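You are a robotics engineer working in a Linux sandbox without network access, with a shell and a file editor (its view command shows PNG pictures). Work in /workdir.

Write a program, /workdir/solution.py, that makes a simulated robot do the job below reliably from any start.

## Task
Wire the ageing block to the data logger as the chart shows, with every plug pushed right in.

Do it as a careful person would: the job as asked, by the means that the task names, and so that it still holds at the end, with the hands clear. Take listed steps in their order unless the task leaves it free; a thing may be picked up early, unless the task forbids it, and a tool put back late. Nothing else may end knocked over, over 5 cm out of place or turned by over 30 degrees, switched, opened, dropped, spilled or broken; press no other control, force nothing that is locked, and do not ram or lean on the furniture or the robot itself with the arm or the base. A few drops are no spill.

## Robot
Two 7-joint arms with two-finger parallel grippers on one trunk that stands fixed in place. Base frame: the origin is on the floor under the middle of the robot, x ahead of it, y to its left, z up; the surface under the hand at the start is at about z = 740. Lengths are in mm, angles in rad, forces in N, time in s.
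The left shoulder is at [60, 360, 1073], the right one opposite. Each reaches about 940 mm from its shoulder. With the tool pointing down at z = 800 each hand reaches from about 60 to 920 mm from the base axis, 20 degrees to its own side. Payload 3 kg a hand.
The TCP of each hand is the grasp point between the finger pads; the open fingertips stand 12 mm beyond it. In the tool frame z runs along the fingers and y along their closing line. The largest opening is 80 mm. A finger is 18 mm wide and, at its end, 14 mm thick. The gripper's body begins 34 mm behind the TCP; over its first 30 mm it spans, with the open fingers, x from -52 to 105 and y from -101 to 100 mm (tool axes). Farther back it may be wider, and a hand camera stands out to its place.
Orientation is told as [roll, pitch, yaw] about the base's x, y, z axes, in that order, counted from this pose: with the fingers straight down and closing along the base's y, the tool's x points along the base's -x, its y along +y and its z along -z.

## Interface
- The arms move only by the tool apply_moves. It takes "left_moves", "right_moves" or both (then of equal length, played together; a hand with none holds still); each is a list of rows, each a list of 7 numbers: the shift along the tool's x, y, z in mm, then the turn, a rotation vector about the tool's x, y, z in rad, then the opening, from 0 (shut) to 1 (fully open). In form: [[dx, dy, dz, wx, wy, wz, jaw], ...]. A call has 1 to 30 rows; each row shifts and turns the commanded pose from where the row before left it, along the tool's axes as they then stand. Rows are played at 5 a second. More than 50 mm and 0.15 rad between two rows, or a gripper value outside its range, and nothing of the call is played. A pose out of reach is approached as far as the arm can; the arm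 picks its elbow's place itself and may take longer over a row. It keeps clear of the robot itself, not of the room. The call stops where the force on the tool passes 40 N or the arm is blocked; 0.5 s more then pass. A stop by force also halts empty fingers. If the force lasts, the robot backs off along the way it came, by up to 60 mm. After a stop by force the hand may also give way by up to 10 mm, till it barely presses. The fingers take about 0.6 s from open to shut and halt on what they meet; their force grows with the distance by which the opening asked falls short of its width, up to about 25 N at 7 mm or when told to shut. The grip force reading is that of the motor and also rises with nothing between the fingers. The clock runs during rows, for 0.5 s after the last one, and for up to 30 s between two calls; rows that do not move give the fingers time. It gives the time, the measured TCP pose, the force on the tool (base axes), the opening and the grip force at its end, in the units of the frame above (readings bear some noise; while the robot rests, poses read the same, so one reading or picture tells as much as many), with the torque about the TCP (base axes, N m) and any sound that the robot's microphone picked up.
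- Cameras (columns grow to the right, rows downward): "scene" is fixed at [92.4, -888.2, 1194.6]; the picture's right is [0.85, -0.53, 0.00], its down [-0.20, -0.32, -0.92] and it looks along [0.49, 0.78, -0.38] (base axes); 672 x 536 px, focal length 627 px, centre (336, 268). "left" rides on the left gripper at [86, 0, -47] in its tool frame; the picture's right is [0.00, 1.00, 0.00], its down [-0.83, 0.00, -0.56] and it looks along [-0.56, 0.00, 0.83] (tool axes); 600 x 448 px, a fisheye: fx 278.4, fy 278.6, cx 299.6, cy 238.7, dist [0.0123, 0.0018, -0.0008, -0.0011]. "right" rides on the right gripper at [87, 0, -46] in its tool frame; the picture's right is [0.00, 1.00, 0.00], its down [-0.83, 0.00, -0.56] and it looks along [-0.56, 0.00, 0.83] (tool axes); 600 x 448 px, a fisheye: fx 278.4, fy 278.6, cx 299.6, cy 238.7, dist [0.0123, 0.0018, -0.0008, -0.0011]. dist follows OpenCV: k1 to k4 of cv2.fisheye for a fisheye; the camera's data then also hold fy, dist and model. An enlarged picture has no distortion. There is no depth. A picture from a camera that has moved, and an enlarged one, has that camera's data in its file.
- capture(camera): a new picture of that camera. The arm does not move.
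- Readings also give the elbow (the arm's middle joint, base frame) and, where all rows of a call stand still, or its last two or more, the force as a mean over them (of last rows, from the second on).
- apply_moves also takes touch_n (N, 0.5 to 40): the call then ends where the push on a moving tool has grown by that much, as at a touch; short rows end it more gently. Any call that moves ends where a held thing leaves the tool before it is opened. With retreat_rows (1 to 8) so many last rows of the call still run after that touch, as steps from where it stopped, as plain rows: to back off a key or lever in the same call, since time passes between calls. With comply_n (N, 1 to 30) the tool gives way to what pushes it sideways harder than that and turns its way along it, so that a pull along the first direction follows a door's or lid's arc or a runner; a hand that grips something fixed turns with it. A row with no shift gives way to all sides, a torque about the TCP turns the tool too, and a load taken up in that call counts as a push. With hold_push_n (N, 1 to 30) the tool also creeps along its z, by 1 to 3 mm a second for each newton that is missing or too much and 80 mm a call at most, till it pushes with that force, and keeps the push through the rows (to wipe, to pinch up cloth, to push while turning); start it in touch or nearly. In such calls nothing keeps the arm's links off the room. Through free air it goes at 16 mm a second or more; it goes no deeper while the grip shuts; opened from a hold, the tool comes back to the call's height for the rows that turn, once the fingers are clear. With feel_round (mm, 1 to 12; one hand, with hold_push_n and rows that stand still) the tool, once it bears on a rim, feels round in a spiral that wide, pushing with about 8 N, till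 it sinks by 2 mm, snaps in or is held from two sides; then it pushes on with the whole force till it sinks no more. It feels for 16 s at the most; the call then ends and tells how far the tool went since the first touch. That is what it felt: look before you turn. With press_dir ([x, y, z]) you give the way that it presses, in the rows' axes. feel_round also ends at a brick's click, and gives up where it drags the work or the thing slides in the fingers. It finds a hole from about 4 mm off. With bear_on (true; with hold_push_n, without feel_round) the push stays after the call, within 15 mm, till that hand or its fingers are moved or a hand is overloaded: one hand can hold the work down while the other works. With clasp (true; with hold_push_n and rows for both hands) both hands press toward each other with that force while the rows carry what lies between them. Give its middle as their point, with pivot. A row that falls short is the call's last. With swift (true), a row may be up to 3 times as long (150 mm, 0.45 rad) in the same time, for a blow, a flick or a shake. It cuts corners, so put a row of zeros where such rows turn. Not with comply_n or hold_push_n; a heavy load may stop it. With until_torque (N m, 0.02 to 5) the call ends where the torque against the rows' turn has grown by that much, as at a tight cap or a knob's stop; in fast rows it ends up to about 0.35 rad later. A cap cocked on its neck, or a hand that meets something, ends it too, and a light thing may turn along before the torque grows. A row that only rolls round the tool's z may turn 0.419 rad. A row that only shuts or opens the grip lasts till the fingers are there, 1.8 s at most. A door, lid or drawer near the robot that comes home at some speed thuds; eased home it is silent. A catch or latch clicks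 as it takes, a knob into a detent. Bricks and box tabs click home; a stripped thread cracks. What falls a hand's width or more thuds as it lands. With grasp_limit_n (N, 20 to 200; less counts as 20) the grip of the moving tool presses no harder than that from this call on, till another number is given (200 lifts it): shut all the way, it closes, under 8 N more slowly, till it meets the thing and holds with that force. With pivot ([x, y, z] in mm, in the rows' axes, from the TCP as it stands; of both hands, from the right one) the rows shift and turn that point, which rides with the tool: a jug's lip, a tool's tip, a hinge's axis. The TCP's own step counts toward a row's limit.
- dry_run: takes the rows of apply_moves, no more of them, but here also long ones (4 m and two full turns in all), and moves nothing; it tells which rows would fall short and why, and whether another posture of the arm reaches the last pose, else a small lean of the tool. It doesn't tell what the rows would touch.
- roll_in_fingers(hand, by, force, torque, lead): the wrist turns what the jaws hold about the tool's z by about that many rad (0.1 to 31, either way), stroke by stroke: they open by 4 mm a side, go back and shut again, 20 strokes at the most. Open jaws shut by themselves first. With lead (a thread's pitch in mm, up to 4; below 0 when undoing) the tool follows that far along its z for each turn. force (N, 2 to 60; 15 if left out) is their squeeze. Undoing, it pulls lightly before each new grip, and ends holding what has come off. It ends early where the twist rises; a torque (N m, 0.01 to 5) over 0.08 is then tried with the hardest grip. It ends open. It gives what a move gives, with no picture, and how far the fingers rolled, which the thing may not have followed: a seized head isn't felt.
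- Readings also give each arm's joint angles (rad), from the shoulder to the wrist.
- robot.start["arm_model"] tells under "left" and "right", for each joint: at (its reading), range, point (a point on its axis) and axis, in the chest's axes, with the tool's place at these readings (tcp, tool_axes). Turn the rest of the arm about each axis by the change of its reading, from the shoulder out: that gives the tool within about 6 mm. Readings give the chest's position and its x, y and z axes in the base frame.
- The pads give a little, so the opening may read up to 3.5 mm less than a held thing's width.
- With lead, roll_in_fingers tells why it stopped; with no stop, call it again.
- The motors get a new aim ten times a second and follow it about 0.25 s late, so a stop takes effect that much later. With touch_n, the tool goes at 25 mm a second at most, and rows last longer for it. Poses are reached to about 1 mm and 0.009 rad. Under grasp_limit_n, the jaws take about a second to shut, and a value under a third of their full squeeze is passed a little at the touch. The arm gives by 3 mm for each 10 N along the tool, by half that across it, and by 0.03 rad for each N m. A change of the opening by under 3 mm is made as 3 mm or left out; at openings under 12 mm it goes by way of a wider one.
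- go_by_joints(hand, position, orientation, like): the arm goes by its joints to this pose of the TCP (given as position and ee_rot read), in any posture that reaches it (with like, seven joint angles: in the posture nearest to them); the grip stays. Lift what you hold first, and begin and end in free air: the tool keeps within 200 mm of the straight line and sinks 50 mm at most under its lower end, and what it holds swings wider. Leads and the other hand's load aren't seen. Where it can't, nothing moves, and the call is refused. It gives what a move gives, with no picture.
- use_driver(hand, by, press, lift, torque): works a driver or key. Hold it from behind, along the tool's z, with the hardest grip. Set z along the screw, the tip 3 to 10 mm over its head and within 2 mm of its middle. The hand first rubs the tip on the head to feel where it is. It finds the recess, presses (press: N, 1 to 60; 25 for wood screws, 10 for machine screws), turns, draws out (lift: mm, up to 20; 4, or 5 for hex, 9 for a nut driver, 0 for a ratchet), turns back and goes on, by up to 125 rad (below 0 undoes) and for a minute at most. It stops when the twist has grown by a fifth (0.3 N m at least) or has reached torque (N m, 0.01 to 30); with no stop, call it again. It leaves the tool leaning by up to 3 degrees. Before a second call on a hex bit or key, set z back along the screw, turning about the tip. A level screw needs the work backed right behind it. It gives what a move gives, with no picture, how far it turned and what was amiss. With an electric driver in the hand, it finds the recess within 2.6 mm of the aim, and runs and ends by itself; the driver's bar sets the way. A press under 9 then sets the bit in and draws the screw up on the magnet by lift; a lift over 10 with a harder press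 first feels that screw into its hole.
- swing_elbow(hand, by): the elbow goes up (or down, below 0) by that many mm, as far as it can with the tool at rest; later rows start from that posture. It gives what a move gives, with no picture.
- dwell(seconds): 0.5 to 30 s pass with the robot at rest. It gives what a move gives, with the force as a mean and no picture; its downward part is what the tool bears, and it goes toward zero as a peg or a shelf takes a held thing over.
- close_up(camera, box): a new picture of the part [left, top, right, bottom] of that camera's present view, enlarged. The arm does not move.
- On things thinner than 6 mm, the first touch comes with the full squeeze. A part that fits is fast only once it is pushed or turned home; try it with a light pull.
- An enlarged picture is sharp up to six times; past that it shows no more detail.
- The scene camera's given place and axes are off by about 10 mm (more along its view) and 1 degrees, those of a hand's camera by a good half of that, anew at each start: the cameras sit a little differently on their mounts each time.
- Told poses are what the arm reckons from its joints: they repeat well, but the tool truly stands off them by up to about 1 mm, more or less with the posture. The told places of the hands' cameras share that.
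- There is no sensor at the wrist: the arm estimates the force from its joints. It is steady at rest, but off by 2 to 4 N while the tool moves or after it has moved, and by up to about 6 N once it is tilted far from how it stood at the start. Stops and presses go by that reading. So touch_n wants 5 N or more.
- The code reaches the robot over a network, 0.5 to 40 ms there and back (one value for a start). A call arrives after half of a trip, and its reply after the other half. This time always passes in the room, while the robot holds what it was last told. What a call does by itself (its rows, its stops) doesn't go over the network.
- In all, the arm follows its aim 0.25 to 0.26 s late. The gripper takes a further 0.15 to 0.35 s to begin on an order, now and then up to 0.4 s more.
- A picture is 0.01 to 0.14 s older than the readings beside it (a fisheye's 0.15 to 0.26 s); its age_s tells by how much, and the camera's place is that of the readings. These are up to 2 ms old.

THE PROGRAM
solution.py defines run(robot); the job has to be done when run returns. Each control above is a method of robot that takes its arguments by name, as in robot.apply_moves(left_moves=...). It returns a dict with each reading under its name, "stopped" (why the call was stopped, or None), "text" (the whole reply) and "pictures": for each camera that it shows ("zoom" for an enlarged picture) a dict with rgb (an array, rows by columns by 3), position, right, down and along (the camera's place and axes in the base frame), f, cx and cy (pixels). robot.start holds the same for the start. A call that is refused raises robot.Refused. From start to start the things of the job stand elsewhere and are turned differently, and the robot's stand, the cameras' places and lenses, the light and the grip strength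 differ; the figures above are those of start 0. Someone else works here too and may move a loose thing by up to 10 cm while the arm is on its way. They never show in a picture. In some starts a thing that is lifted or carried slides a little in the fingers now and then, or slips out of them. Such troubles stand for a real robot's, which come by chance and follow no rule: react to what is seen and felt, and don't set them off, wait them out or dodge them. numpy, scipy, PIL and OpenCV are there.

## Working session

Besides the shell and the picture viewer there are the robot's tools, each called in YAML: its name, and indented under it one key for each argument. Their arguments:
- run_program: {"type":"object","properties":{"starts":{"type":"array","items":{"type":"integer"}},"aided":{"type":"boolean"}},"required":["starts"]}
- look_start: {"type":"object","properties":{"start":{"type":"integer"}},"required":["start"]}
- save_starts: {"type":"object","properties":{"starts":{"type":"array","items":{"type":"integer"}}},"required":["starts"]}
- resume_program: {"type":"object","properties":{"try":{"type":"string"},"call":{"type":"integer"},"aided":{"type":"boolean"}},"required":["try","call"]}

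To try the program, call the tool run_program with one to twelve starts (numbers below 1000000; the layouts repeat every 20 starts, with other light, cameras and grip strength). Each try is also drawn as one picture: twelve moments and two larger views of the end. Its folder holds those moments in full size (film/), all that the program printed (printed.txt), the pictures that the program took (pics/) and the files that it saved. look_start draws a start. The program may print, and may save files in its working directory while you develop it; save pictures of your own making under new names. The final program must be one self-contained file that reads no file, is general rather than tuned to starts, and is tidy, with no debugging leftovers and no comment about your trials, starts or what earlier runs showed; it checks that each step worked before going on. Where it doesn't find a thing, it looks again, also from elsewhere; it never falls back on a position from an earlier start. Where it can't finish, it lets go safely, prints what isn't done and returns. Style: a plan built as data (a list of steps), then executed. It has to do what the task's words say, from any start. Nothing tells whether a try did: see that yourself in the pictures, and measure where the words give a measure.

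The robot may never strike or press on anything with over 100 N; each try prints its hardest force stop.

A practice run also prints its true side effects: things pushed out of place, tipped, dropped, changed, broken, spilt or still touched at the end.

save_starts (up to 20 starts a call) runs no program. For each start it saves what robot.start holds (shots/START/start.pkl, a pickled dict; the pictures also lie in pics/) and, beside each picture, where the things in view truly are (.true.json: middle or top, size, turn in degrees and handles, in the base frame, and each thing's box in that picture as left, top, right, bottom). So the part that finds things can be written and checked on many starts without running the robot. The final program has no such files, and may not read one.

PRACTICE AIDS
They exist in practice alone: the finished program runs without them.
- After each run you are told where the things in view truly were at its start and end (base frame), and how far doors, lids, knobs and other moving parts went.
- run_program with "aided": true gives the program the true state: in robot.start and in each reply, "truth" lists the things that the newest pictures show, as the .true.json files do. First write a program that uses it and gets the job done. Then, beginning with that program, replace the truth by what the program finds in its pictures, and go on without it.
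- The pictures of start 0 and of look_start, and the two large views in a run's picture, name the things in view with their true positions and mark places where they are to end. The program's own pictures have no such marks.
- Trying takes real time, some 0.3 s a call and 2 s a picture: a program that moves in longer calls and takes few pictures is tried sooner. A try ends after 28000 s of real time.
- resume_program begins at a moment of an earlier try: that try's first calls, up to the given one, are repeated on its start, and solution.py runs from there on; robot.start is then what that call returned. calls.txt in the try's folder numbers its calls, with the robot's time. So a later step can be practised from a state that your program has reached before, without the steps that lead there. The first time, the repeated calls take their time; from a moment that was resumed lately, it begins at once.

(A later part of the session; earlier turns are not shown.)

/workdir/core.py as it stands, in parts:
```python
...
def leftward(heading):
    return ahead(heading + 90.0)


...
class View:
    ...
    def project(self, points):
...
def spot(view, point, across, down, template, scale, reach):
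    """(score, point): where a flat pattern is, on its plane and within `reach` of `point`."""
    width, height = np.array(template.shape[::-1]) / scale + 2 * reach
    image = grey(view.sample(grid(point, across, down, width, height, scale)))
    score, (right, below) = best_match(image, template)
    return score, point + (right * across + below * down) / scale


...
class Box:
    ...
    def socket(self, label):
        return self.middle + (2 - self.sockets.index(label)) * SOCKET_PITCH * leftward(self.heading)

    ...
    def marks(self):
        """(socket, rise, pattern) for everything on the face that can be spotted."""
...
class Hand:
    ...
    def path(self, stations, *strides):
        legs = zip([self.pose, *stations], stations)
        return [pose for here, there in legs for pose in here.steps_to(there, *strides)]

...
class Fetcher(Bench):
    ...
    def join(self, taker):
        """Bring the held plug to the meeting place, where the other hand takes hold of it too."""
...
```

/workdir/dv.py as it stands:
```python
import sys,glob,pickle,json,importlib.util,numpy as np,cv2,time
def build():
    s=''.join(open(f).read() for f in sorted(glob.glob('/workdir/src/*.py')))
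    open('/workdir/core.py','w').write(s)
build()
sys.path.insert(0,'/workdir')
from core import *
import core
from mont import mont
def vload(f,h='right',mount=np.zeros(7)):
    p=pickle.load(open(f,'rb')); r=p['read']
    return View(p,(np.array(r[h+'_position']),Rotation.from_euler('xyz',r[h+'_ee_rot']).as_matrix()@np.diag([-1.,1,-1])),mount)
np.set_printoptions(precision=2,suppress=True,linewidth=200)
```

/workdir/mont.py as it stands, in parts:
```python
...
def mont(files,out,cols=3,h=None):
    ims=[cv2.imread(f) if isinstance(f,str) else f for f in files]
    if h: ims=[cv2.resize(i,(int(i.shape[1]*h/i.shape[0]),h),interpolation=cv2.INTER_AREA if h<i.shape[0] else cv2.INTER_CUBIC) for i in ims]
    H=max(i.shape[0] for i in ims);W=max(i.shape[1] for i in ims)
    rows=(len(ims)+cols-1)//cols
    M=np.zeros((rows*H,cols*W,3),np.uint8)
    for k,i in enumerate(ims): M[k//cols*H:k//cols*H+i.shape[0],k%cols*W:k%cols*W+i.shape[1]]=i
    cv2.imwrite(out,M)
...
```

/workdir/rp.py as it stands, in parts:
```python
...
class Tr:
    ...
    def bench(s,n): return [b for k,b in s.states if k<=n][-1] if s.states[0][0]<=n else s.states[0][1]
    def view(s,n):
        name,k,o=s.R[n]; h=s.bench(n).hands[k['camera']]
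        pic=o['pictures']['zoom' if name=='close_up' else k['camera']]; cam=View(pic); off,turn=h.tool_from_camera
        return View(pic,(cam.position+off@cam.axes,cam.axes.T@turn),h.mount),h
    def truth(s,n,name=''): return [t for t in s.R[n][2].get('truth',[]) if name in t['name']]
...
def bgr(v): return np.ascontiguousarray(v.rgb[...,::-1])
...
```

run_program:
  starts: [40,41,42,43,44,45,46,47,48,49,50,51]
  aided: true

```text
start 40: the program ran to its end; ended at 877 s after 504 calls; force stops 0; side effects: none; picture: runs/034_start40/film.png
truly, at the start (base frame, mm): red lead middle [504.0, -344.0, 742.0]; red plug middle [645.0, -335.0, 746.0], turned -96.0 degrees; red plug middle [639.0, -384.0, 746.0], turned -97.0 degrees; yellow lead middle [456.0, 398.0, 742.0]; yellow plug middle [597.0, 382.0, 746.0], turned -107.0 degrees; yellow plug middle [582.0, 334.0, 746.0], turned -107.0 degrees; green lead middle [561.0, -12.0, 742.0]; green plug middle [545.0, -156.0, 746.0], turned 151.0 degrees; green plug middle [502.0, -131.0, 746.0], turned 151.0 degrees; blue lead middle [442.0, 282.0, 742.0]; blue plug middle [581.0, 261.0, 746.0], turned -109.0 degrees; blue plug middle [565.0, 214.0, 746.0], turned -109.0 degrees; black lead middle [530.0, -558.0, 742.0]; black plug middle [638.0, -467.0, 746.0], turned -60.0 degrees; black plug middle [663.0, -510.0, 746.0], turned -60.0 degrees; data logger middle [701.0, -190.0, 790.0], turned -101.0 degrees
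truly, at the end (base frame, mm): red lead middle [495.0, -15.0, 764.0]; red plug middle [597.0, -149.0, 785.0], turned -86.0 degrees; red plug middle [579.0, 127.0, 785.0], turned -88.0 degrees; yellow lead middle [460.0, -26.0, 761.0]; yellow plug middle [580.0, 87.0, 785.0], turned -88.0 degrees; yellow plug middle [594.0, -109.0, 785.0], turned -86.0 degrees; green lead middle [504.0, -94.0, 761.0]; green plug middle [602.0, -229.0, 785.0], turned -86.0 degrees; green plug middle [581.0, 47.0, 785.0], turned -88.0 degrees; blue lead middle [500.0, -134.0, 764.0]; blue plug middle [605.0, -268.0, 785.0], turned -87.0 degrees; blue plug middle [582.0, 7.0, 785.0], turned -89.0 degrees; black lead middle [471.0, -123.0, 762.0]; black plug middle [600.0, -189.0, 785.0], turned -86.0 degrees; black plug middle [583.0, -32.0, 785.0], turned -89.0 degrees
10

start 41: the program ran to its end; ended at 1589 s after 844 calls; force stops 1, the hardest at 40 N; side effects: none; picture: runs/034_start41/film.png
truly, at the start (base frame, mm): red lead middle [716.0, -344.0, 742.0]; red plug middle [854.0, -314.0, 746.0], turned -88.0 degrees; red plug middle [856.0, -364.0, 746.0], turned -88.0 degrees; yellow lead middle [587.0, 423.0, 742.0]; yellow plug middle [725.0, 394.0, 746.0], turned -112.0 degrees; yellow plug middle [706.0, 347.0, 746.0], turned -112.0 degrees; green lead middle [595.0, -128.0, 742.0]; green plug middle [583.0, -269.0, 746.0], turned 165.0 degrees; green plug middle [534.0, -256.0, 746.0], turned 165.0 degrees; blue lead middle [695.0, 302.0, 742.0]; blue plug middle [834.0, 275.0, 746.0], turned -111.0 degrees; blue plug middle [815.0, 228.0, 746.0], turned -112.0 degrees; black lead middle [620.0, -512.0, 742.0]; black plug middle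 [754.0, -466.0, 746.0], turned -81.0 degrees; black plug middle [762.0, -515.0, 746.0], turned -81.0 degrees; ageing block middle [807.0, 50.0, 800.0], turned -89.0 degrees
truly, at the end (base frame, mm): red lead middle [628.0, -12.0, 778.0]; red plug middle [717.0, -137.0, 785.0], turned -104.0 degrees; red plug middle [732.0, 129.0, 785.0], turned 92.0 degrees; yellow lead middle [620.0, 1.0, 770.0]; yellow plug middle [733.0, 89.0, 785.0], turned -88.0 degrees; yellow plug middle [727.0, -98.0, 785.0], turned -103.0 degrees; green lead middle [619.0, -71.0, 758.0]; green plug middle [699.0, -214.0, 785.0], turned -104.0 degrees; green plug middle [734.0, 49.0, 785.0], turned -89.0 degrees; blue lead middle [619.0, -107.0, 767.0]; blue plug middle [734.0, 9.0, 785.0], turned -89.0 degrees; blue plug middle [689.0, -253.0, 785.0], turned -104.0 degrees; black lead middle [603.0, -79.0, 765.0]; black plug middle [735.0, -32.0, 785.0], turned -88.0 degrees; black plug middle [709.0, -175.0, 785.0], turned -104.0 degrees
10

start 42: the program ran to its end; ended at 1096 s after 582 calls; force stops 0; side effects: none; picture: runs/034_start42/film.png
truly, at the start (base frame, mm): red lead middle [437.0, -249.0, 742.0]; red plug middle [581.0, -262.0, 746.0], turned -125.0 degrees; red plug middle [552.0, -303.0, 746.0], turned -125.0 degrees; yellow lead middle [635.0, 319.0, 742.0]; yellow plug middle [772.0, 317.0, 746.0], turned -94.0 degrees; yellow plug middle [769.0, 267.0, 746.0], turned -94.0 degrees; green lead middle [524.0, -84.0, 742.0]; green plug middle [506.0, -224.0, 746.0], turned 162.0 degrees; green plug middle [458.0, -209.0, 746.0], turned 162.0 degrees; blue lead middle [470.0, 187.0, 742.0]; blue plug middle [569.0, 287.0,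 746.0], turned -55.0 degrees; blue plug middle [598.0, 246.0, 746.0], turned -55.0 degrees; black lead middle [561.0, -359.0, 742.0]; black plug middle [704.0, -353.0, 746.0], turned -105.0 degrees; black plug middle [692.0, -402.0, 746.0], turned -105.0 degrees; data logger middle [729.0, -151.0, 790.0], turned -94.0 degrees
truly, at the end (base frame, mm): red lead middle [576.0, 26.0, 762.0]; red plug middle [695.0, -97.0, 785.0], turned -100.0 degrees; red plug middle [653.0, 169.0, 785.0], turned -78.0 degrees; yellow lead middle [579.0, 13.0, 767.0]; yellow plug middle [661.0, 130.0, 785.0], turned -78.0 degrees; yellow plug middle [702.0, -57.0, 785.0], turned -100.0 degrees; green lead middle [577.0, -45.0, 758.0]; green plug middle [680.0, -175.0, 785.0], turned -101.0 degrees; green plug middle [669.0, 91.0, 785.0], turned -78.0 degrees; blue lead middle [576.0, -79.0, 762.0]; blue plug middle [673.0, -214.0, 785.0], turned -101.0 degrees; blue plug middle [676.0, 52.0, 785.0], turned -81.0 degrees; black lead middle [631.0, -26.0, 775.0]; black plug middle [685.0, 12.0, 785.0], turned -78.0 degrees; black plug middle [687.0, -136.0, 785.0], turned -100.0 degrees
10

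start 43: the program ran to its end; ended at 613 s after 331 calls; force stops 0; side effects: none; picture: runs/034_start43/film.png
truly, at the start (base frame, mm): red lead middle [457.0, -334.0, 742.0]; red plug middle [594.0, -292.0, 746.0], turned -77.0 degrees; red plug middle [595.0, -331.0, 746.0], turned -84.0 degrees; yellow lead middle [508.0, 483.0, 742.0]; yellow plug middle [639.0, 430.0, 746.0], turned -122.0 degrees; yellow plug middle [612.0, 388.0, 746.0], turned -122.0 degrees; green lead middle [461.0, 48.0, 742.0]; green plug middle [491.0, -90.0, 746.0], turned -178.0 degrees; green plug middle [441.0, -92.0, 746.0], turned -178.0 degrees; blue lead middle [572.0, 200.0, 742.0]; blue plug middle [674.0, 298.0, 746.0], turned -56.0 degrees; blue plug middle [702.0, 256.0, 746.0], turned -57.0 degrees; black lead middle [585.0, -395.0, 742.0]; black plug middle [720.0, -356.0, 746.0], turned -84.0 degrees; black plug middle [726.0, -406.0, 746.0], turned -87.0 degrees; ageing block middle [690.0, 105.0, 800.0], turned -94.0 degrees
truly, at the end (base frame, mm): red lead middle [520.0, 52.0, 767.0]; red plug middle [612.0, -92.0, 785.0], turned -94.0 degrees; red plug middle [623.0, 189.0, 785.0], turned -94.0 degrees; yellow lead middle [501.0, 57.0, 768.0]; yellow plug middle [615.0, -52.0, 785.0], turned -94.0 degrees; yellow plug middle [620.0, 149.0, 785.0], turned -93.0 degrees; green lead middle [497.0, -25.0, 756.0]; green plug middle [618.0, 109.0, 785.0], turned -93.0 degrees; green plug middle [606.0, -171.0, 785.0], turned -94.0 degrees; blue lead middle [530.0, -67.0, 765.0]; blue plug middle [615.0, 69.0, 785.0], turned -94.0 degrees; blue plug middle [603.0, -211.0, 785.0], turned -94.0 degrees; black lead middle [491.0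, -49.0, 763.0]; black plug middle [609.0, -131.0, 785.0], turned -94.0 degrees; black plug middle [612.0, 30.0, 785.0], turned -94.0 degrees
10

start 44: the program ran to its end; ended at 1011 s after 603 calls; force stops 0; side effects: none; picture: runs/034_start44/film.png
truly, at the start (base frame, mm): red lead middle [654.0, -289.0, 742.0]; red plug middle [798.0, -296.0, 746.0], turned -110.0 degrees; red plug middle [781.0, -343.0, 746.0], turned -110.0 degrees; yellow lead middle [601.0, 388.0, 742.0]; yellow plug middle [731.0, 442.0, 746.0], turned -78.0 degrees; yellow plug middle [742.0, 393.0, 746.0], turned -78.0 degrees; green lead middle [567.0, -2.0, 742.0]; green plug middle [555.0, -146.0, 746.0], turned 155.0 degrees; green plug middle [510.0, -125.0, 746.0], turned 155.0 degrees; blue lead middle [457.0, 242.0, 742.0]; blue plug middle [576.0, 318.0, 746.0], turned -67.0 degrees; blue plug middle [595.0, 272.0, 746.0], turned -67.0 degrees; black lead middle [523.0, -399.0, 742.0]; black plug middle [663.0, -413.0, 746.0], turned -106.0 degrees; black plug middle [650.0, -461.0, 746.0], turned -106.0 degrees; ageing block middle [657.0, 105.0, 800.0], turned -80.0 degrees
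truly, at the end (base frame, mm): red lead middle [501.0, 21.0, 765.0]; red plug middle [571.0, 171.0, 785.0], turned 100.0 degrees; red plug middle [604.0, -97.0, 785.0], turned -88.0 degrees; yellow lead middle [477.0, 28.0, 765.0]; yellow plug middle [603.0, -57.0, 785.0], turned -88.0 degrees; yellow plug middle [578.0, 131.0, 785.0], turned -80.0 degrees; green lead middle [562.0, 54.0, 748.0]; green plug middle [575.0, -142.0, 746.0], turned 175.0 degrees; green plug middle [585.0, 92.0, 785.0], turned -80.0 degrees; blue lead middle [513.0, -92.0, 763.0]; blue plug middle [592.0, 52.0, 785.0], turned -80.0 degrees; blue plug middle [607.0, -216.0, 785.0], turned -89.0 degrees; black lead middle [480.0, -74.0, 762.0]; black plug middle [605.0, -136.0, 785.0], turned -89.0 degrees; black plug middle [598.0, 13.0, 785.0], turned -80.0 degrees
9

start 45: the program ran to its end; ended at 579 s after 317 calls; force stops 0; side effects: none; picture: runs/034_start45/film.png
truly, at the start (base frame, mm): red lead middle [621.0, -279.0, 742.0]; red plug middle [762.0, -275.0, 746.0], turned -98.0 degrees; red plug middle [755.0, -324.0, 746.0], turned -98.0 degrees; yellow lead middle [482.0, 355.0, 744.0]; yellow plug middle [583.0, 451.0, 746.0], turned -55.0 degrees; yellow plug middle [613.0, 411.0, 746.0], turned -55.0 degrees; green lead middle [554.0, -36.0, 742.0]; green plug middle [492.0, -163.0, 746.0], turned 144.0 degrees; green plug middle [452.0, -133.0, 746.0], turned 144.0 degrees; blue lead middle [441.0, 358.0, 743.0]; blue plug middle [573.0, 312.0, 747.0], turned -119.0 degrees; blue plug middle [552.0, 270.0, 746.0], turned -121.0 degrees; black lead middle [486.0, -324.0, 742.0]; black plug middle [627.0, -321.0, 746.0], turned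 -99.0 degrees; black plug middle [619.0, -371.0, 746.0], turned -99.0 degrees; ageing block middle [693.0, 152.0, 800.0], turned -93.0 degrees
truly, at the end (base frame, mm): red lead middle [531.0, 101.0, 769.0]; red plug middle [624.0, 235.0, 785.0], turned 87.0 degrees; red plug middle [601.0, -48.0, 785.0], turned -94.0 degrees; yellow lead middle [502.0, 103.0, 767.0]; yellow plug middle [604.0, -9.0, 785.0], turned -94.0 degrees; yellow plug middle [623.0, 195.0, 785.0], turned -93.0 degrees; green lead middle [559.0, 44.0, 762.0]; green plug middle [595.0, -128.0, 785.0], turned -94.0 degrees; green plug middle [621.0, 155.0, 785.0], turned -93.0 degrees; blue lead middle [515.0, -18.0, 762.0]; blue plug middle [592.0, -168.0, 785.0], turned -94.0 degrees; blue plug middle [619.0, 115.0, 785.0], turned -93.0 degrees; black lead middle [488.0, 1.0, 762.0]; black plug middle [598.0, -88.0, 785.0], turned -94.0 degrees; black plug middle [617.0, 75.0, 785.0], turned -93.0 degrees
10

start 46: the program ran to its end; ended at 705 s after 398 calls; force stops 0; side effects: none; picture: runs/034_start46/film.png
truly, at the start (base frame, mm): red lead middle [548.0, -290.0, 742.0]; red plug middle [682.0, -245.0, 746.0], turned -82.0 degrees; red plug middle [689.0, -295.0, 746.0], turned -82.0 degrees; yellow lead middle [523.0, 515.0, 742.0]; yellow plug middle [662.0, 493.0, 746.0], turned -110.0 degrees; yellow plug middle [646.0, 445.0, 746.0], turned -110.0 degrees; green lead middle [605.0, 32.0, 742.0]; green plug middle [555.0, -100.0, 746.0], turned 149.0 degrees; green plug middle [512.0, -75.0, 746.0], turned 149.0 degrees; blue lead middle [604.0, 355.0, 742.0]; blue plug middle [745.0, 345.0, 746.0], turned -104.0 degrees; blue plug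 middle [733.0, 297.0, 746.0], turned -104.0 degrees; black lead middle [697.0, -363.0, 742.0]; black plug middle [789.0, -256.0, 746.0], turned -51.0 degrees; black plug middle [821.0, -295.0, 746.0], turned -51.0 degrees; data logger middle [783.0, -95.0, 790.0], turned -86.0 degrees
truly, at the end (base frame, mm): red lead middle [599.0, 54.0, 769.0]; red plug middle [731.0, -73.0, 785.0], turned -74.0 degrees; red plug middle [648.0, 220.0, 785.0], turned -84.0 degrees; yellow lead middle [544.0, 308.0, 751.0]; yellow plug middle [654.0, 482.0, 746.0], turned -42.0 degrees; yellow plug middle [652.0, 180.0, 785.0], turned -84.0 degrees; green lead middle [631.0, -24.0, 763.0]; green plug middle [753.0, -150.0, 785.0], turned -75.0 degrees; green plug middle [656.0, 140.0, 785.0], turned -84.0 degrees; blue lead middle [641.0, -63.0, 766.0]; blue plug middle [661.0, 100.0, 785.0], turned -84.0 degrees; blue plug middle [764.0, -189.0, 785.0], turned -74.0 degrees; black lead middle [619.0, -26.0, 764.0]; black plug middle [665.0, 60.0, 785.0], turned -84.0 degrees; black plug middle [742.0, -111.0, 785.0], turned -75.0 degrees
9

start 47: the program ran to its end; ended at 2062 s after 1221 calls; force stops 1, the hardest at 41 N; side effects: none; picture: runs/034_start47/film.png
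truly, at the start (base frame, mm): red lead middle [594.0, -300.0, 742.0]; red plug middle [726.0, -249.0, 746.0], turned -79.0 degrees; red plug middle [735.0, -298.0, 746.0], turned -79.0 degrees; yellow lead middle [452.0, 292.0, 740.0]; yellow plug middle [590.0, 322.0, 746.0], turned -88.0 degrees; yellow plug middle [591.0, 272.0, 746.0], turned -88.0 degrees; green lead middle [612.0, 82.0, 742.0]; green plug middle [551.0, -46.0, 746.0], turned 145.0 degrees; green plug middle [510.0, -17.0, 746.0], turned 144.0 degrees; blue lead middle [666.0, 309.0, 748.0]; blue plug middle [797.0, 357.0, 746.0], turned -80.0 degrees; blue plug middle [806.0, 307.0, 746.0], turned -80.0 degrees; black lead middle [728.0, -462.0, 742.0]; black plug middle [828.0, -361.0, 746.0], turned -55.0 degrees; black plug middle [857.0, -402.0, 746.0], turned -55.0 degrees; data logger middle [733.0, -93.0, 790.0], turned -96.0 degrees
truly, at the end (base frame, mm): red lead middle [570.0, 91.0, 769.0]; red plug middle [656.0, 235.0, 785.0], turned -90.0 degrees; red plug middle [669.0, -47.0, 785.0], turned -95.0 degrees; yellow lead middle [554.0, 96.0, 761.0]; yellow plug middle [656.0, 195.0, 785.0], turned -90.0 degrees; yellow plug middle [672.0, -8.0, 785.0], turned -95.0 degrees; green lead middle [565.0, 30.0, 757.0]; green plug middle [655.0, 155.0, 785.0], turned -90.0 degrees; green plug middle [662.0, -128.0, 785.0], turned -93.0 degrees; blue lead middle [635.0, -57.0, 787.0]; blue plug middle [655.0, 115.0, 785.0], turned -90.0 degrees; blue plug middle [659.0, -168.0, 785.0], turned 87.0 degrees; black lead middle [528.0, -11.0, 759.0]; black plug middle [655.0, 75.0, 785.0], turned -90.0 degrees; black plug middle [664.0, -88.0, 785.0], turned -92.0 degrees
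10

start 48: the program ran to its end; ended at 4326 s after 1545 calls; force stops 1, the hardest at 43 N; side effects: logger was pushed out of place; picture: runs/034_start48/film.png
truly, at the start (base frame, mm): red lead middle [638.0, -279.0, 744.0]; red plug middle [778.0, -246.0, 746.0], turned -91.0 degrees; red plug middle [775.0, -297.0, 746.0], turned -87.0 degrees; yellow lead middle [610.0, 454.0, 742.0]; yellow plug middle [750.0, 463.0, 746.0], turned -96.0 degrees; yellow plug middle [745.0, 414.0, 746.0], turned -96.0 degrees; green lead middle [581.0, 149.0, 742.0]; green plug middle [606.0, 6.0, 746.0], turned -177.0 degrees; green plug middle [557.0, 16.0, 746.0], turned -179.0 degrees; blue lead middle [537.0, 227.0, 743.0]; blue plug middle [672.0, 260.0, 746.0], turned -95.0 degrees; blue plug middle [679.0, 204.0, 747.0], turned -82.0 degrees; black lead middle [565.0, -283.0, 744.0]; black plug middle [698.0, -328.0, 747.0], turned -119.0 degrees; black plug middle [676.0, -369.0, 746.0], turned -120.0 degrees; ageing block middle [808.0, 150.0, 800.0], turned -77.0 degrees
truly, at the end (base frame, mm): red lead middle [561.0, 217.0, 761.0]; red plug middle [586.0, 107.0, 785.0], turned -130.0 degrees; red plug middle [679.0, 174.0, 756.0], turned -147.0 degrees; yellow lead middle [610.0, 454.0, 742.0]; yellow plug middle [750.0, 463.0, 746.0], turned -96.0 degrees; yellow plug middle [745.0, 414.0, 746.0], turned -96.0 degrees; green lead middle [557.0, 166.0, 760.0]; green plug middle [735.0, 140.0, 785.0], turned -78.0 degrees; green plug middle [541.0, 39.0, 785.0], turned -127.0 degrees; blue lead middle [472.0, 143.0, 742.0]; blue plug middle [646.0, 160.0, 746.0], turned -93.0 degrees; blue plug middle [517.0, 7.0, 785.0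], turned -127.0 degrees; black lead middle [601.0, -168.0, 742.0]; black plug middle [672.0, -285.0, 746.0], turned -158.0 degrees; black plug middle [652.0, -299.0, 746.0], turned -161.0 degrees
4

start 49: the program ran to its end; ended at 2071 s after 1344 calls; force stops 1, the hardest at 40 N; side effects: none; picture: runs/034_start49/film.png
truly, at the start (base frame, mm): red lead middle [663.0, -335.0, 742.0]; red plug middle [804.0, -323.0, 746.0], turned -96.0 degrees; red plug middle [799.0, -373.0, 746.0], turned -96.0 degrees; yellow lead middle [565.0, 365.0, 742.0]; yellow plug middle [692.0, 426.0, 746.0], turned -74.0 degrees; yellow plug middle [705.0, 378.0, 746.0], turned -75.0 degrees; green lead middle [588.0, 28.0, 742.0]; green plug middle [618.0, -110.0, 746.0], turned -178.0 degrees; green plug middle [568.0, -111.0, 746.0], turned -178.0 degrees; blue lead middle [463.0, 257.0, 741.0]; blue plug middle [591.0, 317.0, 746.0], turned -75.0 degrees; blue plug middle [604.0, 268.0, 746.0], turned -75.0 degrees; black lead middle [457.0, -395.0, 741.0]; black plug middle [597.0, -375.0, 746.0], turned -92.0 degrees; black plug middle [595.0, -425.0, 746.0], turned -92.0 degrees; ageing block middle [751.0, 95.0, 800.0], turned -84.0 degrees
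truly, at the end (base frame, mm): red lead middle [599.0, 29.0, 770.0]; red plug middle [670.0, 167.0, 785.0], turned 96.0 degrees; red plug middle [702.0, -99.0, 785.0], turned -88.0 degrees; yellow lead middle [602.0, -16.0, 775.0]; yellow plug middle [701.0, -59.0, 785.0], turned -88.0 degrees; yellow plug middle [674.0, 127.0, 785.0], turned -84.0 degrees; green lead middle [641.0, 81.0, 748.0]; green plug middle [619.0, -99.0, 746.0], turned 170.0 degrees; green plug middle [678.0, 87.0, 785.0], turned -83.0 degrees; blue lead middle [636.0, -131.0, 762.0]; blue plug middle [704.0, -219.0, 785.0], turned -87.0 degrees; blue plug middle [683.0, 47.0, 785.0], turned -84.0 degrees; black lead middle [580.0, -81.0, 759.0]; black plug middle [703.0, -139.0, 785.0], turned -89.0 degrees; black plug middle [687.0, 8.0, 785.0], turned -84.0 degrees
9

start 50: the program ran to its end; ended at 1325 s after 807 calls; force stops 0; side effects: none; picture: runs/034_start50/film.png
truly, at the start (base frame, mm): red lead middle [433.0, -388.0, 742.0]; red plug middle [560.0, -342.0, 746.0], turned -71.0 degrees; red plug middle [577.0, -390.0, 746.0], turned -71.0 degrees; yellow lead middle [396.0, 279.0, 743.0]; yellow plug middle [503.0, 371.0, 746.0], turned -58.0 degrees; yellow plug middle [529.0, 328.0, 747.0], turned -58.0 degrees; green lead middle [392.0, 29.0, 742.0]; green plug middle [475.0, -86.0, 746.0], turned -155.0 degrees; green plug middle [429.0, -107.0, 746.0], turned -155.0 degrees; blue lead middle [426.0, 273.0, 745.0]; blue plug middle [568.0, 276.0, 746.0], turned -92.0 degrees; blue plug middle [558.0, 225.0, 746.0], turned -96.0 degrees; black lead middle [354.0, -451.0, 740.0]; black plug middle [495.0, -440.0, 746.0], turned -96.0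 degrees; black plug middle [490.0, -490.0, 746.0], turned -96.0 degrees; ageing block middle [640.0, 47.0, 800.0], turned -94.0 degrees
truly, at the end (base frame, mm): red lead middle [481.0, 4.0, 761.0]; red plug middle [573.0, 132.0, 785.0], turned -94.0 degrees; red plug middle [553.0, -141.0, 785.0], turned -92.0 degrees; yellow lead middle [408.0, 56.0, 749.0]; yellow plug middle [423.0, 225.0, 746.0], turned -21.0 degrees; yellow plug middle [506.0, 130.0, 750.0], turned -27.0 degrees; green lead middle [490.0, 172.0, 748.0]; green plug middle [567.0, 52.0, 785.0], turned -95.0 degrees; green plug middle [483.0, 92.0, 746.0], turned -155.0 degrees; blue lead middle [481.0, -90.0, 769.0]; blue plug middle [549.0, -261.0, 785.0], turned -92.0 degrees; blue plug middle [564.0, 12.0, 785.0], turned -94.0 degrees; black lead middle [439.0, -95.0, 766.0]; black plug middle [561.0, -28.0, 785.0], turned -94.0 degrees; black plug middle [552.0, -181.0, 785.0], turned -92.0 degrees; data logger middle [625.0, -184.0, 790.0], turned -92.0 degrees
7

start 51: the program ran to its end; ended at 3639 s after 2386 calls; force stops 2, the hardest at 40 N; side effects: none; picture: runs/034_start51/film.png
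truly, at the start (base frame, mm): red lead middle [533.0, -304.0, 742.0]; red plug middle [664.0, -251.0, 746.0], turned -78.0 degrees; red plug middle [674.0, -300.0, 746.0], turned -78.0 degrees; yellow lead middle [763.0, 317.0, 743.0]; yellow plug middle [906.0, 301.0, 746.0], turned -102.0 degrees; yellow plug middle [886.0, 254.0, 746.0], turned -104.0 degrees; green lead middle [625.0, -10.0, 742.0]; green plug middle [670.0, -144.0, 746.0], turned -172.0 degrees; green plug middle [620.0, -151.0, 746.0], turned -172.0 degrees; blue lead middle [626.0, 270.0, 742.0]; blue plug middle [761.0, 314.0, 746.0], turned -84.0 degrees; blue plug middle [766.0, 264.0, 746.0], turned -83.0 degrees; black lead middle [731.0, -522.0, 742.0]; black plug middle [832.0, -424.0, 746.0], turned -56.0 degrees; black plug middle [860.0, -466.0, 746.0], turned -56.0 degrees; data logger middle [827.0, -142.0, 790.0], turned -92.0 degrees
truly, at the end (base frame, mm): red lead middle [645.0, -1.0, 759.0]; red plug middle [700.0, 180.0, 785.0], turned -92.0 degrees; red plug middle [786.0, -126.0, 785.0], turned -72.0 degrees; yellow lead middle [578.0, -43.0, 750.0]; yellow plug middle [501.0, 55.0, 747.0], turned 41.0 degrees; yellow plug middle [459.0, -103.0, 685.0], turned -83.0 degrees; green lead middle [675.0, -69.0, 759.0]; green plug middle [697.0, 100.0, 785.0], turned -92.0 degrees; green plug middle [811.0, -201.0, 785.0], turned -74.0 degrees; blue lead middle [688.0, -98.0, 772.0]; blue plug middle [696.0, 60.0, 785.0], turned -92.0 degrees; blue plug middle [823.0, -239.0, 785.0], turned 106.0 degrees; black lead middle [718.0, -70.0, 763.0]; black plug middle [694.0, 20.0, 785.0], turned -92.0 degrees; black plug middle [799.0, -164.0, 785.0], turned -73.0 degrees
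8
```

```bash
cd /workdir; cat > sm2 <<'E'
#!/bin/bash
# compact: per step, the actions and troubles
for d in /workdir/runs/$1*; do python - $d <<'P'
import sys,re,os
d=sys.argv[1]; out=''; k=0
ab=dict(pick='p',pull='u',put_down='d',nudge='n',level='L',hand_over='H',reel_in='R',offer='o',unplug='X',recover='r')
msgs={}
for l in open(d+'/log.txt'):
    if l.startswith('== checkpoint'): k=int(l.split()[2])
    elif l.startswith("== ("):
        w=re.findall(r"'(\w+)'",l)[:-0 or None]
        if k: out+=f' {k}:'+(w[1][:3]+w[2] if w[0]=='connect' else w[0][:4])+'='
    elif l.startswith('  > '): out+=ab.get(l.split()[1],'')
    elif 'passed its limit' in l: out+='F'
    elif l.startswith('!! FAILED'): out+='#'
    elif l.startswith('!! ') and 'chart:' not in l and 'plugged' not in l and not l.startswith('!! done'):
        m=re.sub(r'\d+|red|yellow|green|blue|black','',l.split(': ',1)[-1].strip())[:90]; out+='!%s'%chr(97+msgs.setdefault(m,len(msgs))).upper().replace('','')+'.'
    elif l.startswith('!! plugged'): out+=' | '+' '.join(l.split()[2:7])
print(os.path.basename(d)[4:],out); 
for m,i in msgs.items(): print('     ',chr(65+i),m)
P
done
E
chmod +x sm2; ./sm2 034
```

```text
start40  4:greC=upo 5:gre4=pdpo 6:red2=nnupo 7:redA=upo 8:bluD=po 9:blu5=pdpo 10:bla3=upo 11:blaE=po 12:yelB=po!A.rdpo!A.rd!B.rupo!A.# 13:yel1=rd!B.r!B.r!B.rpo 14:rest= 15:insp= 16:yelB=pdpo 17:rest= 18:insp= 19:with= | 12345ABCDE strayed 31 real 1428
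      A the ageing block is not where it was
      B the right arm stopped: it fell short
start41  4:greC=po 5:gre4=updupdpo 6:red2=upoL!A.rdp!B.rupo 7:redA=pdupHo 8:bluD=nnpo 9:blu5=uuupoLooLo!C.rdupd!D.rpdpHoLo 10:bla3=po 11:blaE=po 12:yelB=po 13:yel1=poFLo 14:rest=n 15:insp=!E. 16:redA=upo!F.rdpo!F.rdpo!F.rdpo!F.# 17:rest=rd 18:insp= 19:redA=po 20:rest= 21:insp= 22:with= | 12345ABCDE strayed 33 real 2597
      A the left hand did not get hold of the  plug in the other one
      B the fingers shut to  mm, not as on the  plug that was seen
      C the  plug did not snap into socket 
      D the right arm stopped: stopped in row  (right hand): the held thing left the tool; the com
      E !! the  plug is no longer in socket A
      F the ageing block is not where it was
start42  4:greC=po 5:gre4=po 6:red2=upo 7:redA=po 8:bluD=npdpo 9:blu5=po 10:yelB=upo 11:yel1=updpo 12:bla3=po 13:blaE=nuuuuupoL!A.rdpo!B.rdnp!C.ruupHo 14:rest= 15:insp= 16:with= | 12345ABCDE strayed 31 real 1738
      A the right hand did not get hold of the  plug in the other one
      B the hand no longer gets to socket E
      C the  plug is no longer where it was seen
start43  4:greC=po 5:gre4=po 6:bluD=upo 7:blu5=upo 8:red2=nupo 9:redA=upo 10:bla3=po 11:blaE=po 12:yelB=po 13:yel1=po 14:rest= 15:insp= 16:with= | 12345ABCDE strayed 19 real 1095
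start44  4:greC=pd!A.rupo 5:gre4=!B.r!B.r!B.r!B.# 6:red2=rnuupoLo 7:redA=upo 8:bluD=po 9:blu5=updpo 10:bla3=upoL!C.rdpo 11:blaE=upo 12:yelB=po 13:yel1=npo 14:rest= 15:insp= 16:gre4=!B.r!B.r!B.r!B.# 17:rest=r 18:insp= 19:gre4=!B.r!B.r!B.r!B.# 20:rest=r 21:insp= 22:with=!D. | 1235ABCDE strayed 10 real 1607
      A the left arm stopped: stopped in row  (left hand): the held thing left the tool; the comma
      B the  lead lies where the hands get at neither plug nor cord
      C the left hand did not get hold of the  plug in the other one
      D the  plug is not right in socket 
start45 !A.r 4:greC=po 5:gre4=pdpo 6:bluD=po 7:blu5=po 8:red2=po 9:redA=pdpo 10:bla3=po!B.rdpo 11:blaE=po 12:yelB=po 13:yel1=po 14:rest= 15:insp= 16:with= | 12345ABCDE strayed 4 real 1061
      A the right camera's pictures disagree by . mm
      B the data logger is not where it was
start46  4:greC=po 5:gre4=po 6:red2=npo 7:redA=po 8:bluD=upo 9:blu5=upo 10:bla3=po 11:blaE=uupo 12:yelB=po 13:yel1=nn!A.rn!A.rn!A.rn!A.# 14:rest=r 15:insp= 16:yel1=n!A.rn!A.rn!A.rn!A.# 17:rest=r 18:insp= 19:yel1=n!A.rn!A.rn!A.rn!A.# 20:rest=r 21:insp= 22:with=!B. | 2345ABCDE strayed 29 real 1069
      A the logger cannot be shifted the way it has to go
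      B the  plug is not right in socket 
start47  4:greC=uupo 5:gre4=uupo 6:yelB=pdpo 7:yel1=np!A.ruuuuupo 8:bluD=uuuupo 9:blu5=uuuuu!B.ruuuuuu!C.ruuuupo 10:red2=upo 11:redA=uuuupHo 12:bla3=poLo!D.rdpo!D.rdpo!D.rduuuuuu!C.# 13:blaE=ruuupo 14:rest= 15:insp= 16:bla3=upo 17:rest= 18:insp=!E. 19:bla3=XoF 20:rest= 21:insp= 22:with= | 12345ABCDE strayed 5 real 3038
      A the fingers shut to  mm, not as on the  plug that was seen
      B the  lead lies where the hands get at neither plug nor cord
      C no  plug could be brought within reach
      D the data logger is not where it was
      E !! the plug in socket  stands out by  mm
start48  4:greC=po 5:gre4=po 6:bluD=nnn!A.rn!A.rn!A.rn!A.# 7:blu5=rpdpo 8:red2=upo 9:redA=pdpoFL!B.rduuu!C.r!D.r!D.# 10:bla3=r!D.r!D.r!D.r!D.# 11:blaE=r!D.r!D.r!D.r!D.# 12:yelB=r!D.r!D.r!D.r!D.# 13:yel1=r!D.r!D.r!D.r!D.# 14:rest=r!D.r!D.r!D.r!D.# 15:insp=r!D.r!D.r!D.r!D.# 16:redA=r!D.r!D.r!D.r!D.# 17:bluD=r!D.r!D.r!D.r!D.# 18:bla3=r!D.r!D.r!D.r!D.# 19:blaE=r!D.r!D.r!D.r!D.# 20:yelB=r!D.r!D.r!D.r!D.# 21:yel1=r!D.r!D.r!D.r!D.# 22:rest=r!D.r!D.r!D.r!D.# 23:insp=r!D.r!D.r!D.r!D.# 24:redA=r!D.r!D.r!D.r!D.# 25:bluD=r!D.r!D.r!D.r!D.# 26:bla3=r!D.r!D.r!D.r!D.# 27:blaE=r!D.r!D.r!D.r!D.# 28:yelB=r!D.r!D.r!D.r!D.# 29:yel1=r!D.r!D.r!D.r!D.# 30:rest=r!D.r!D.r!D.r!D.# 31:insp=r!D.r!D.r!D.r!D.# 32:with=r!D.r!D.r!D.r!D.# 33:with=!E. | 245C strayed 46 real 6337
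      A the logger cannot be shifted the way it has to go
      B the right hand did not get hold of the  plug in the other one
      C the  lead lies where the hands get at neither plug nor cord
      D the ageing block and the data logger were not both found
      E the  plug is not right in socket A; the  plug is not right in socket B; the  plug is not r
start49  4:greC=uuuuuu!A.ruupo 5:gre4=!B.r!B.r!B.r!B.# 6:bluD=rnpo 7:blu5=uuuuuu!A.ruuuuuu!A.ruuuuuu!A.rpo 8:red2=po 9:redA=upo 10:bla3=po 11:blaE=po 12:yelB=po 13:yel1=uuuuuu!A.ruuuuuu!A.ruuuupdu!A.ruupoFLo!C.# 14:rest=rd 15:insp= 16:yel1=npo 17:gre4=!B.r!B.r!B.r!B.# 18:rest=rn!D.rn!D.rn!D.rn!D.# 19:insp=r 20:gre4=!B.r!B.r!B.r!B.# 21:rest=rn!D.rn!D.rn!D.rn!D.# 22:insp=r 23:with=!E. | 1235ABCDE strayed 39 real 2793
      A no  plug could be brought within reach
      B the  lead lies where the hands get at neither plug nor cord
      C the hand no longer gets to socket 
      D the logger cannot be shifted the way it has to go
      E the  plug is not right in socket ; the step 'restore_logger' failed
start50  4:greC=uupo 5:gre4=uuuuuu!A.r!B.r!B.r!B.# 6:red2=rpo 7:redA=uuupdpo 8:bluD=po 9:blu5=po 10:yelB=uuuuuu!A.r!B.r!B.r!B.# 11:yel1=r!B.r!B.r!B.r!B.# 12:bla3=rpo 13:blaE=po 14:rest= 15:insp= 16:gre4=R!C.r!B.r!B.r!B.# 17:yel1=r!B.r!B.r!B.r!B.# 18:yelB=r!B.r!B.r!B.r!B.# 19:rest=r 20:insp=!B.r!B.r!B.r!B.# 21:gre4=r!B.r!B.r!B.r!B.# 22:yel1=r!B.r!B.r!B.r!B.# 23:yelB=r!B.r!B.r!B.r!B.# 24:rest=r 25:insp=!B.r!B.r!B.r!B.# 26:with=r!B.r!B.r!B.r!B.# 27:with=!D. | 235ACDE strayed 1 real 1665
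      A no  plug could be brought within reach
      B the right arm stopped: it fell short
      C no loose  plug was found
      D the  plug is not right in socket B; the  plug is not right in socket ; the  plug is not ri
start51  4:greC=uuuuuu!A.rupo 5:gre4=pduuuuu!A.ruuuuuu!A.ruuuupdpo 6:red2=nn!B.rn!B.rn!B.rn!B.# 7:redA=rpdpo 8:yelB=upo 9:yel1=n!B.rn!B.rn!B.rn!B.# 10:bluD=rupo 11:blu5=uuuuuu!A.ruuuuuu!A.ruuuuuu!A.ruuuuuu!A.# 12:bla3=rpo 13:blaE=pdp!C.ruuuuuu!A.rpoFLo 14:rest= 15:insp= 16:red2=n!B.rn!B.rn!B.rn!B.# 17:yel1=rn!B.rn!B.rn!B.rn!B.# 18:blu5=ruuuuuu!A.ruuuuuu!A.ruuuuuu!D.ruuuuuFu!A.# 19:rest=r 20:insp=!E. 21:blu5=uuuuuu!A.ruuuuuu!A.ruuupdupoLooLo!F.rdpdpdpHo 22:red2=po 23:yelB=Xo!G.rdupo!G.rdpo!G.rdpo!G.# 24:yel1=rdn!B.rn!B.rn!B.rn!B.# 25:rest=rn!B.rn!B.rn!B.rn!B.# 26:insp=r 27:with=!H. | 2345ACDE strayed 43 real 5705
      A no  plug could be brought within reach
      B the logger cannot be shifted the way it has to go
      C the fingers shut to  mm, not as on the  plug that was seen
      D the left arm stopped: it fell short
      E !! the plug in socket B stands out by  mm
      F the  plug did not snap into socket 
      G the ageing block is not where it was
      H the  plug is not right in socket B; the  plug is not right in socket ; the step 'restore_l
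```

```bash
cd /workdir
cat > t29.py <<'E'
from rp import *
ims=[]
for run,mx in(('034_start40',2),('034_start41',1),('034_start45',1),('034_start47',1),('034_start51',1)):
    T=Tr(run); L=open(f'runs/{run}/log.txt').read().split('\n'); c=0
    for i,l in enumerate(L):
        if 'is not where it was' in l and c<mx:
            c+=1; n=int(L[i-1].split()[0][1:]); v,h=T.view(n); b=T.bench(n)
            box=b.block if 'block' in l else b.logger
            im=bgr(v); o=[]
            for label,rise,pat in box.marks():
                p=box.socket(label)+rise*UP
                sc,seen=spot(v,p,-leftward(box.heading),-UP,pat,FACE_SCALE,9.)
                o.append(f"{label}{'L' if rise else 'p'}{sc:.2f}({(seen-p)@leftward(box.heading):.0f},{(seen-p)[2]:.0f})")
                cv2.circle(im,tuple(np.int32(v.project(p))),2,(0,0,255),-1)
            print(run,n,h.name,l[3:20],' '.join(o)); ims.append(im)
mont(ims,'v/m.png',3)
E
python t29.py
```

```text
Traceback (most recent call last):
  File "/workdir/t29.py", line 7, in <module>
    c+=1; n=int(L[i-1].split()[0][1:]); v,h=T.view(n); b=T.bench(n)
            ~~~^^^^^^^^^^^^^^^^^^^^^^^
ValueError: invalid literal for int() with base 10: ''
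```

View /workdir/v/m.png

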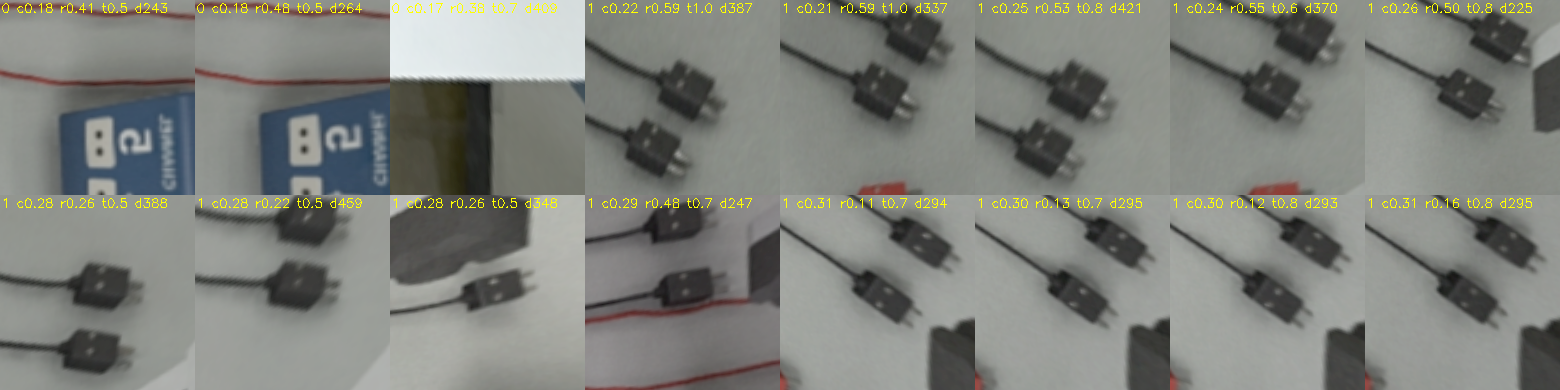

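```bash
cd /workdir; sed -i "s/n=int(L\[i-1\].split()\[0\]\[1:\])/n=int([x for x in L[:i] if 'capture' in x][-1].split()[0][1:])/" t29.py; python t29.py
```

```text
034_start40 333 left connect yellow B: Ap0.63(-0,1) AL0.77(-0,0) Bp0.77(1,1) BL0.56(-2,8) Cp0.65(1,1) CL0.71(1,1) Dp0.35(3,2) DL0.95(2,1) Ep0.59(3,1) EL0.93(3,1)
034_start40 356 left connect yellow B: Ap0.64(-1,1) AL0.79(-0,0) Bp0.74(1,1) BL0.57(-3,7) Cp0.66(1,1) CL0.74(1,1) Dp0.34(3,2) DL0.95(2,1) Ep0.59(3,1) EL0.94(3,1)
034_start41 731 right connect red A: th Ap0.96(1,-0) AL0.67(1,-1) Bp0.00(0,0) BL0.52(1,-1) Cp0.42(2,-0) CL0.73(1,-1) Dp0.26(-0,8) DL0.95(1,-1) Ep0.54(2,-1) EL0.94(2,-1)
034_start45 218 right connect black 3:  1p0.98(-0,0) 1L0.98(-0,-0) 2p0.67(0,0) 2L0.73(1,-0) 3p0.61(0,0) 3L0.00(0,0) 4p0.63(1,0) 4L0.78(0,-0) 5p0.68(0,0) 5L0.96(0,0)
034_start47 893 right connect black 3:  1p0.47(-0,3) 1L0.96(-1,2) 2p0.49(1,3) 2L0.95(1,2) 3p0.51(3,3) 3L0.00(0,0) 4p0.34(4,3) 4L0.78(4,2) 5p0.33(6,2) 5L0.88(5,1)
034_start51 2227 left connect yellow B: Ap0.72(-0,-2) AL0.97(-0,-2) Bp0.94(0,-1) BL0.00(0,0) Cp0.73(-1,-1) CL0.57(-0,-1) Dp0.53(0,-2) DL0.80(0,-1) Ep0.00(0,0) EL0.94(0,-2)
```

View /workdir/v/m.png

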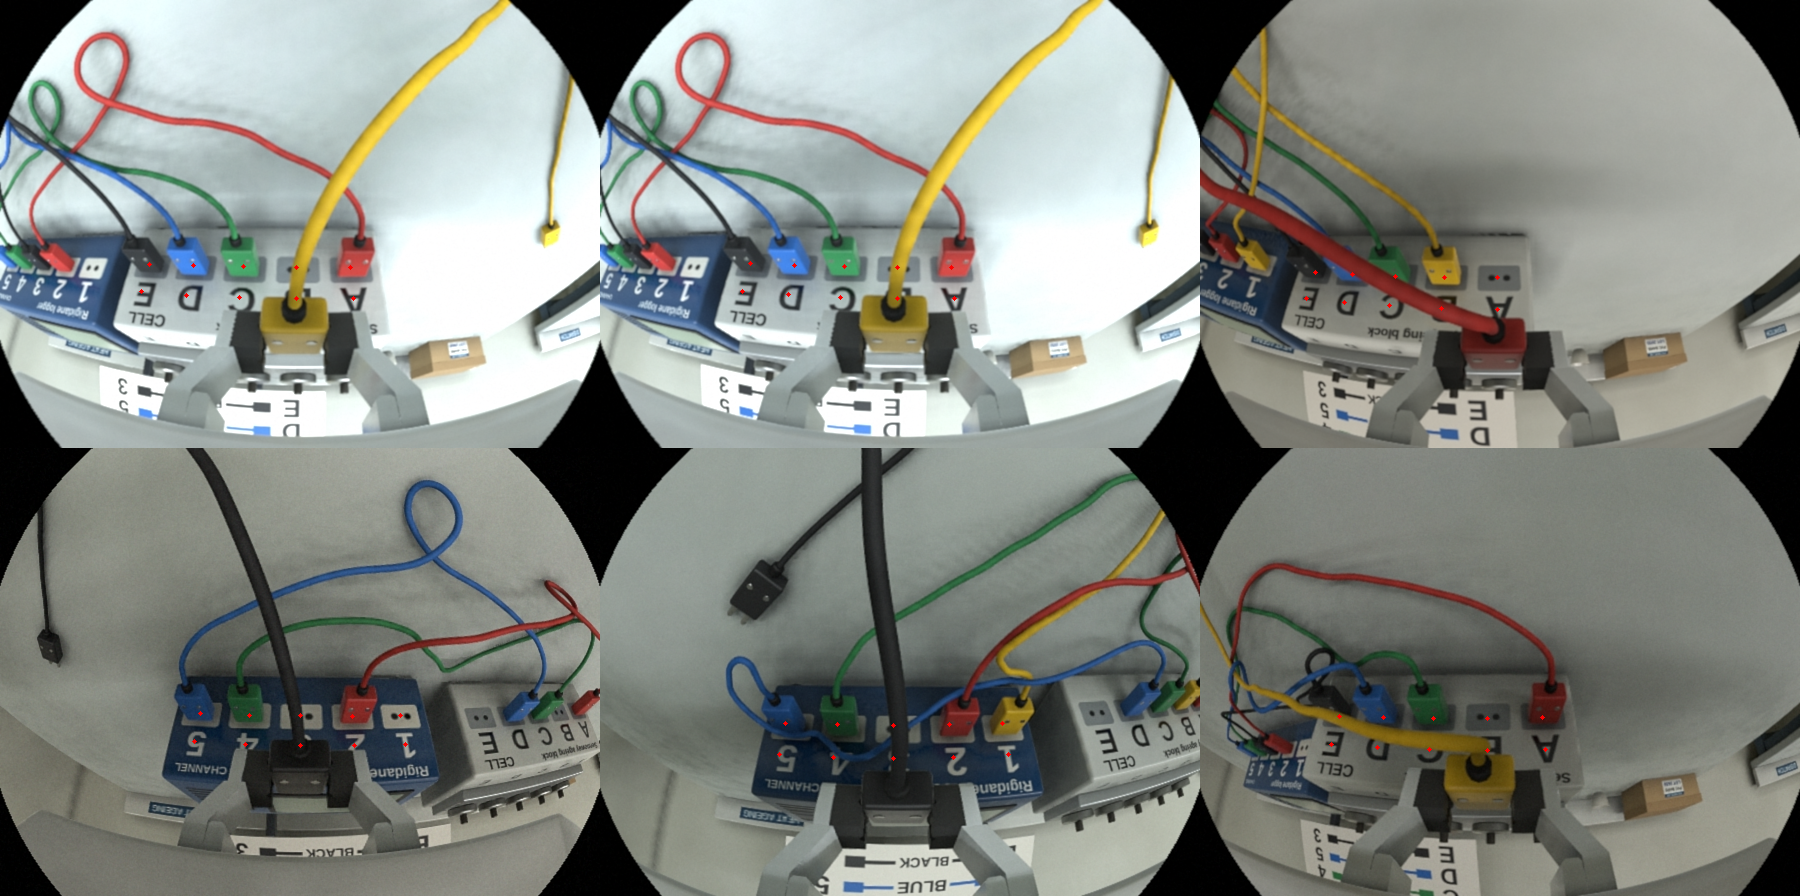

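```bash
cd /workdir; cat > t30.py <<'E'
"""logger/block truth over time, with actions"""
from rp import *
run=sys.argv[1]; lo,hi=map(int,sys.argv[2:4]); T=Tr(run); last=None
for l in open(f'runs/{run}/log.txt'):
    if l.startswith('#'):
        n=int(l.split()[0][1:])
        if lo<=n<=hi and 'capture' in l:
            t=T.truth(n,'data logger')
            if t:
                cur=(*t[0]['centre'][:2],t[0]['yaw']+90)
                if last is None or np.abs(np.subtract(cur,last)).max()>1.5: print('   logger',n,cur); last=cur
    elif 'n' in dir() and lo<=n<=hi and (l.startswith('== (') or l.startswith('!!') or l.startswith('  > nudge') or l.startswith('  > offer')or l.startswith('  > pull')): print(n,l.strip()[:110].replace('array',''))
E
python t30.py 034_start48 0 520
```

```text
   logger 6 (787.0, -101.0, 2.0)
12 == ('calibrate', 'right') t 23.2
24 == ('study_chart',) t 51.3
26 !! chart: A-red-2, B-yellow-1, C-green-4, D-blue-5, E-black-3
26 == ('survey_leads',) t 54.2
39 == ('connect', 'green', 'C') t 82.8
49 > offer C 1.0
57 == ('connect', 'green', '4') t 117.3
67 > offer 4 1.0
75 == ('connect', 'blue', 'D') t 146.8
75 > nudge
   logger 84 (808.0, -98.0, -5.0)
84 > nudge
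   logger 92 (831.0, -98.0, -2.0)
92 > nudge
94 !! connect blue D: the logger cannot be shifted the way it has to go
99 > nudge
101 !! connect blue D: the logger cannot be shifted the way it has to go
106 > nudge
108 !! connect blue D: the logger cannot be shifted the way it has to go
113 > nudge
115 !! connect blue D: the logger cannot be shifted the way it has to go
115 !! FAILED ('connect', 'blue', 'D')
115 == ('connect', 'blue', '5') t 216.1
152 > offer 5 1.0
160 == ('connect', 'red', '2') t 290.8
   logger 163 (833.0, -98.0, -1.0)
166 > pull right (([ 689.8, -246.3,  753.5]), -1, 0) (([ 689.8, -246.3,  766. ]), -1, 0) (([ 578.1,
187 > offer 2 1.0
200 == ('connect', 'red', 'A') t 358.2
233 > offer A 1.0
249 !! connect red A: the right hand did not get hold of the red plug in the other one
267 > pull left (([662.2, -30.6, 753.5]), 40, 0) (([662.2, -30.6, 766. ]), 40, 0) (([624.7, -16.8, 
284 > pull left (([658.9, -38.7, 753.5]), 46, 0) (([658.9, -38.7, 766. ]), 46, 0) (([591. , -21.5, 
301 > pull left (([670.4, -33.5, 755.5]), 41, 20) (([670.4, -33.5, 766. ]), 41, 20) (([604.2, -10.8
   logger 315 (623.0, 29.0, -36.0)
322 !! connect red A: the red lead lies where the hands get at neither plug nor cord
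335 !! connect red A: the ageing block and the data logger were not both found
348 !! connect red A: the ageing block and the data logger were not both found
348 !! FAILED ('connect', 'red', 'A')
348 == ('connect', 'black', '3') t 664.5
361 !! connect black 3: the ageing block and the data logger were not both found
374 !! connect black 3: the ageing block and the data logger were not both found
387 !! connect black 3: the ageing block and the data logger were not both found
400 !! connect black 3: the ageing block and the data logger were not both found
400 !! FAILED ('connect', 'black', '3')
400 == ('connect', 'black', 'E') t 829.8
413 !! connect black E: the ageing block and the data logger were not both found
426 !! connect black E: the ageing block and the data logger were not both found
439 !! connect black E: the ageing block and the data logger were not both found
452 !! connect black E: the ageing block and the data logger were not both found
452 !! FAILED ('connect', 'black', 'E')
452 == ('connect', 'yellow', 'B') t 996.9
465 !! connect yellow B: the ageing block and the data logger were not both found
478 !! connect yellow B: the ageing block and the data logger were not both found
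491 !! connect yellow B: the ageing block and the data logger were not both found
504 !! connect yellow B: the ageing block and the data logger were not both found
504 !! FAILED ('connect', 'yellow', 'B')
504 == ('connect', 'yellow', '1') t 1167.7
517 !! connect yellow 1: the ageing block and the data logger were not both found
```

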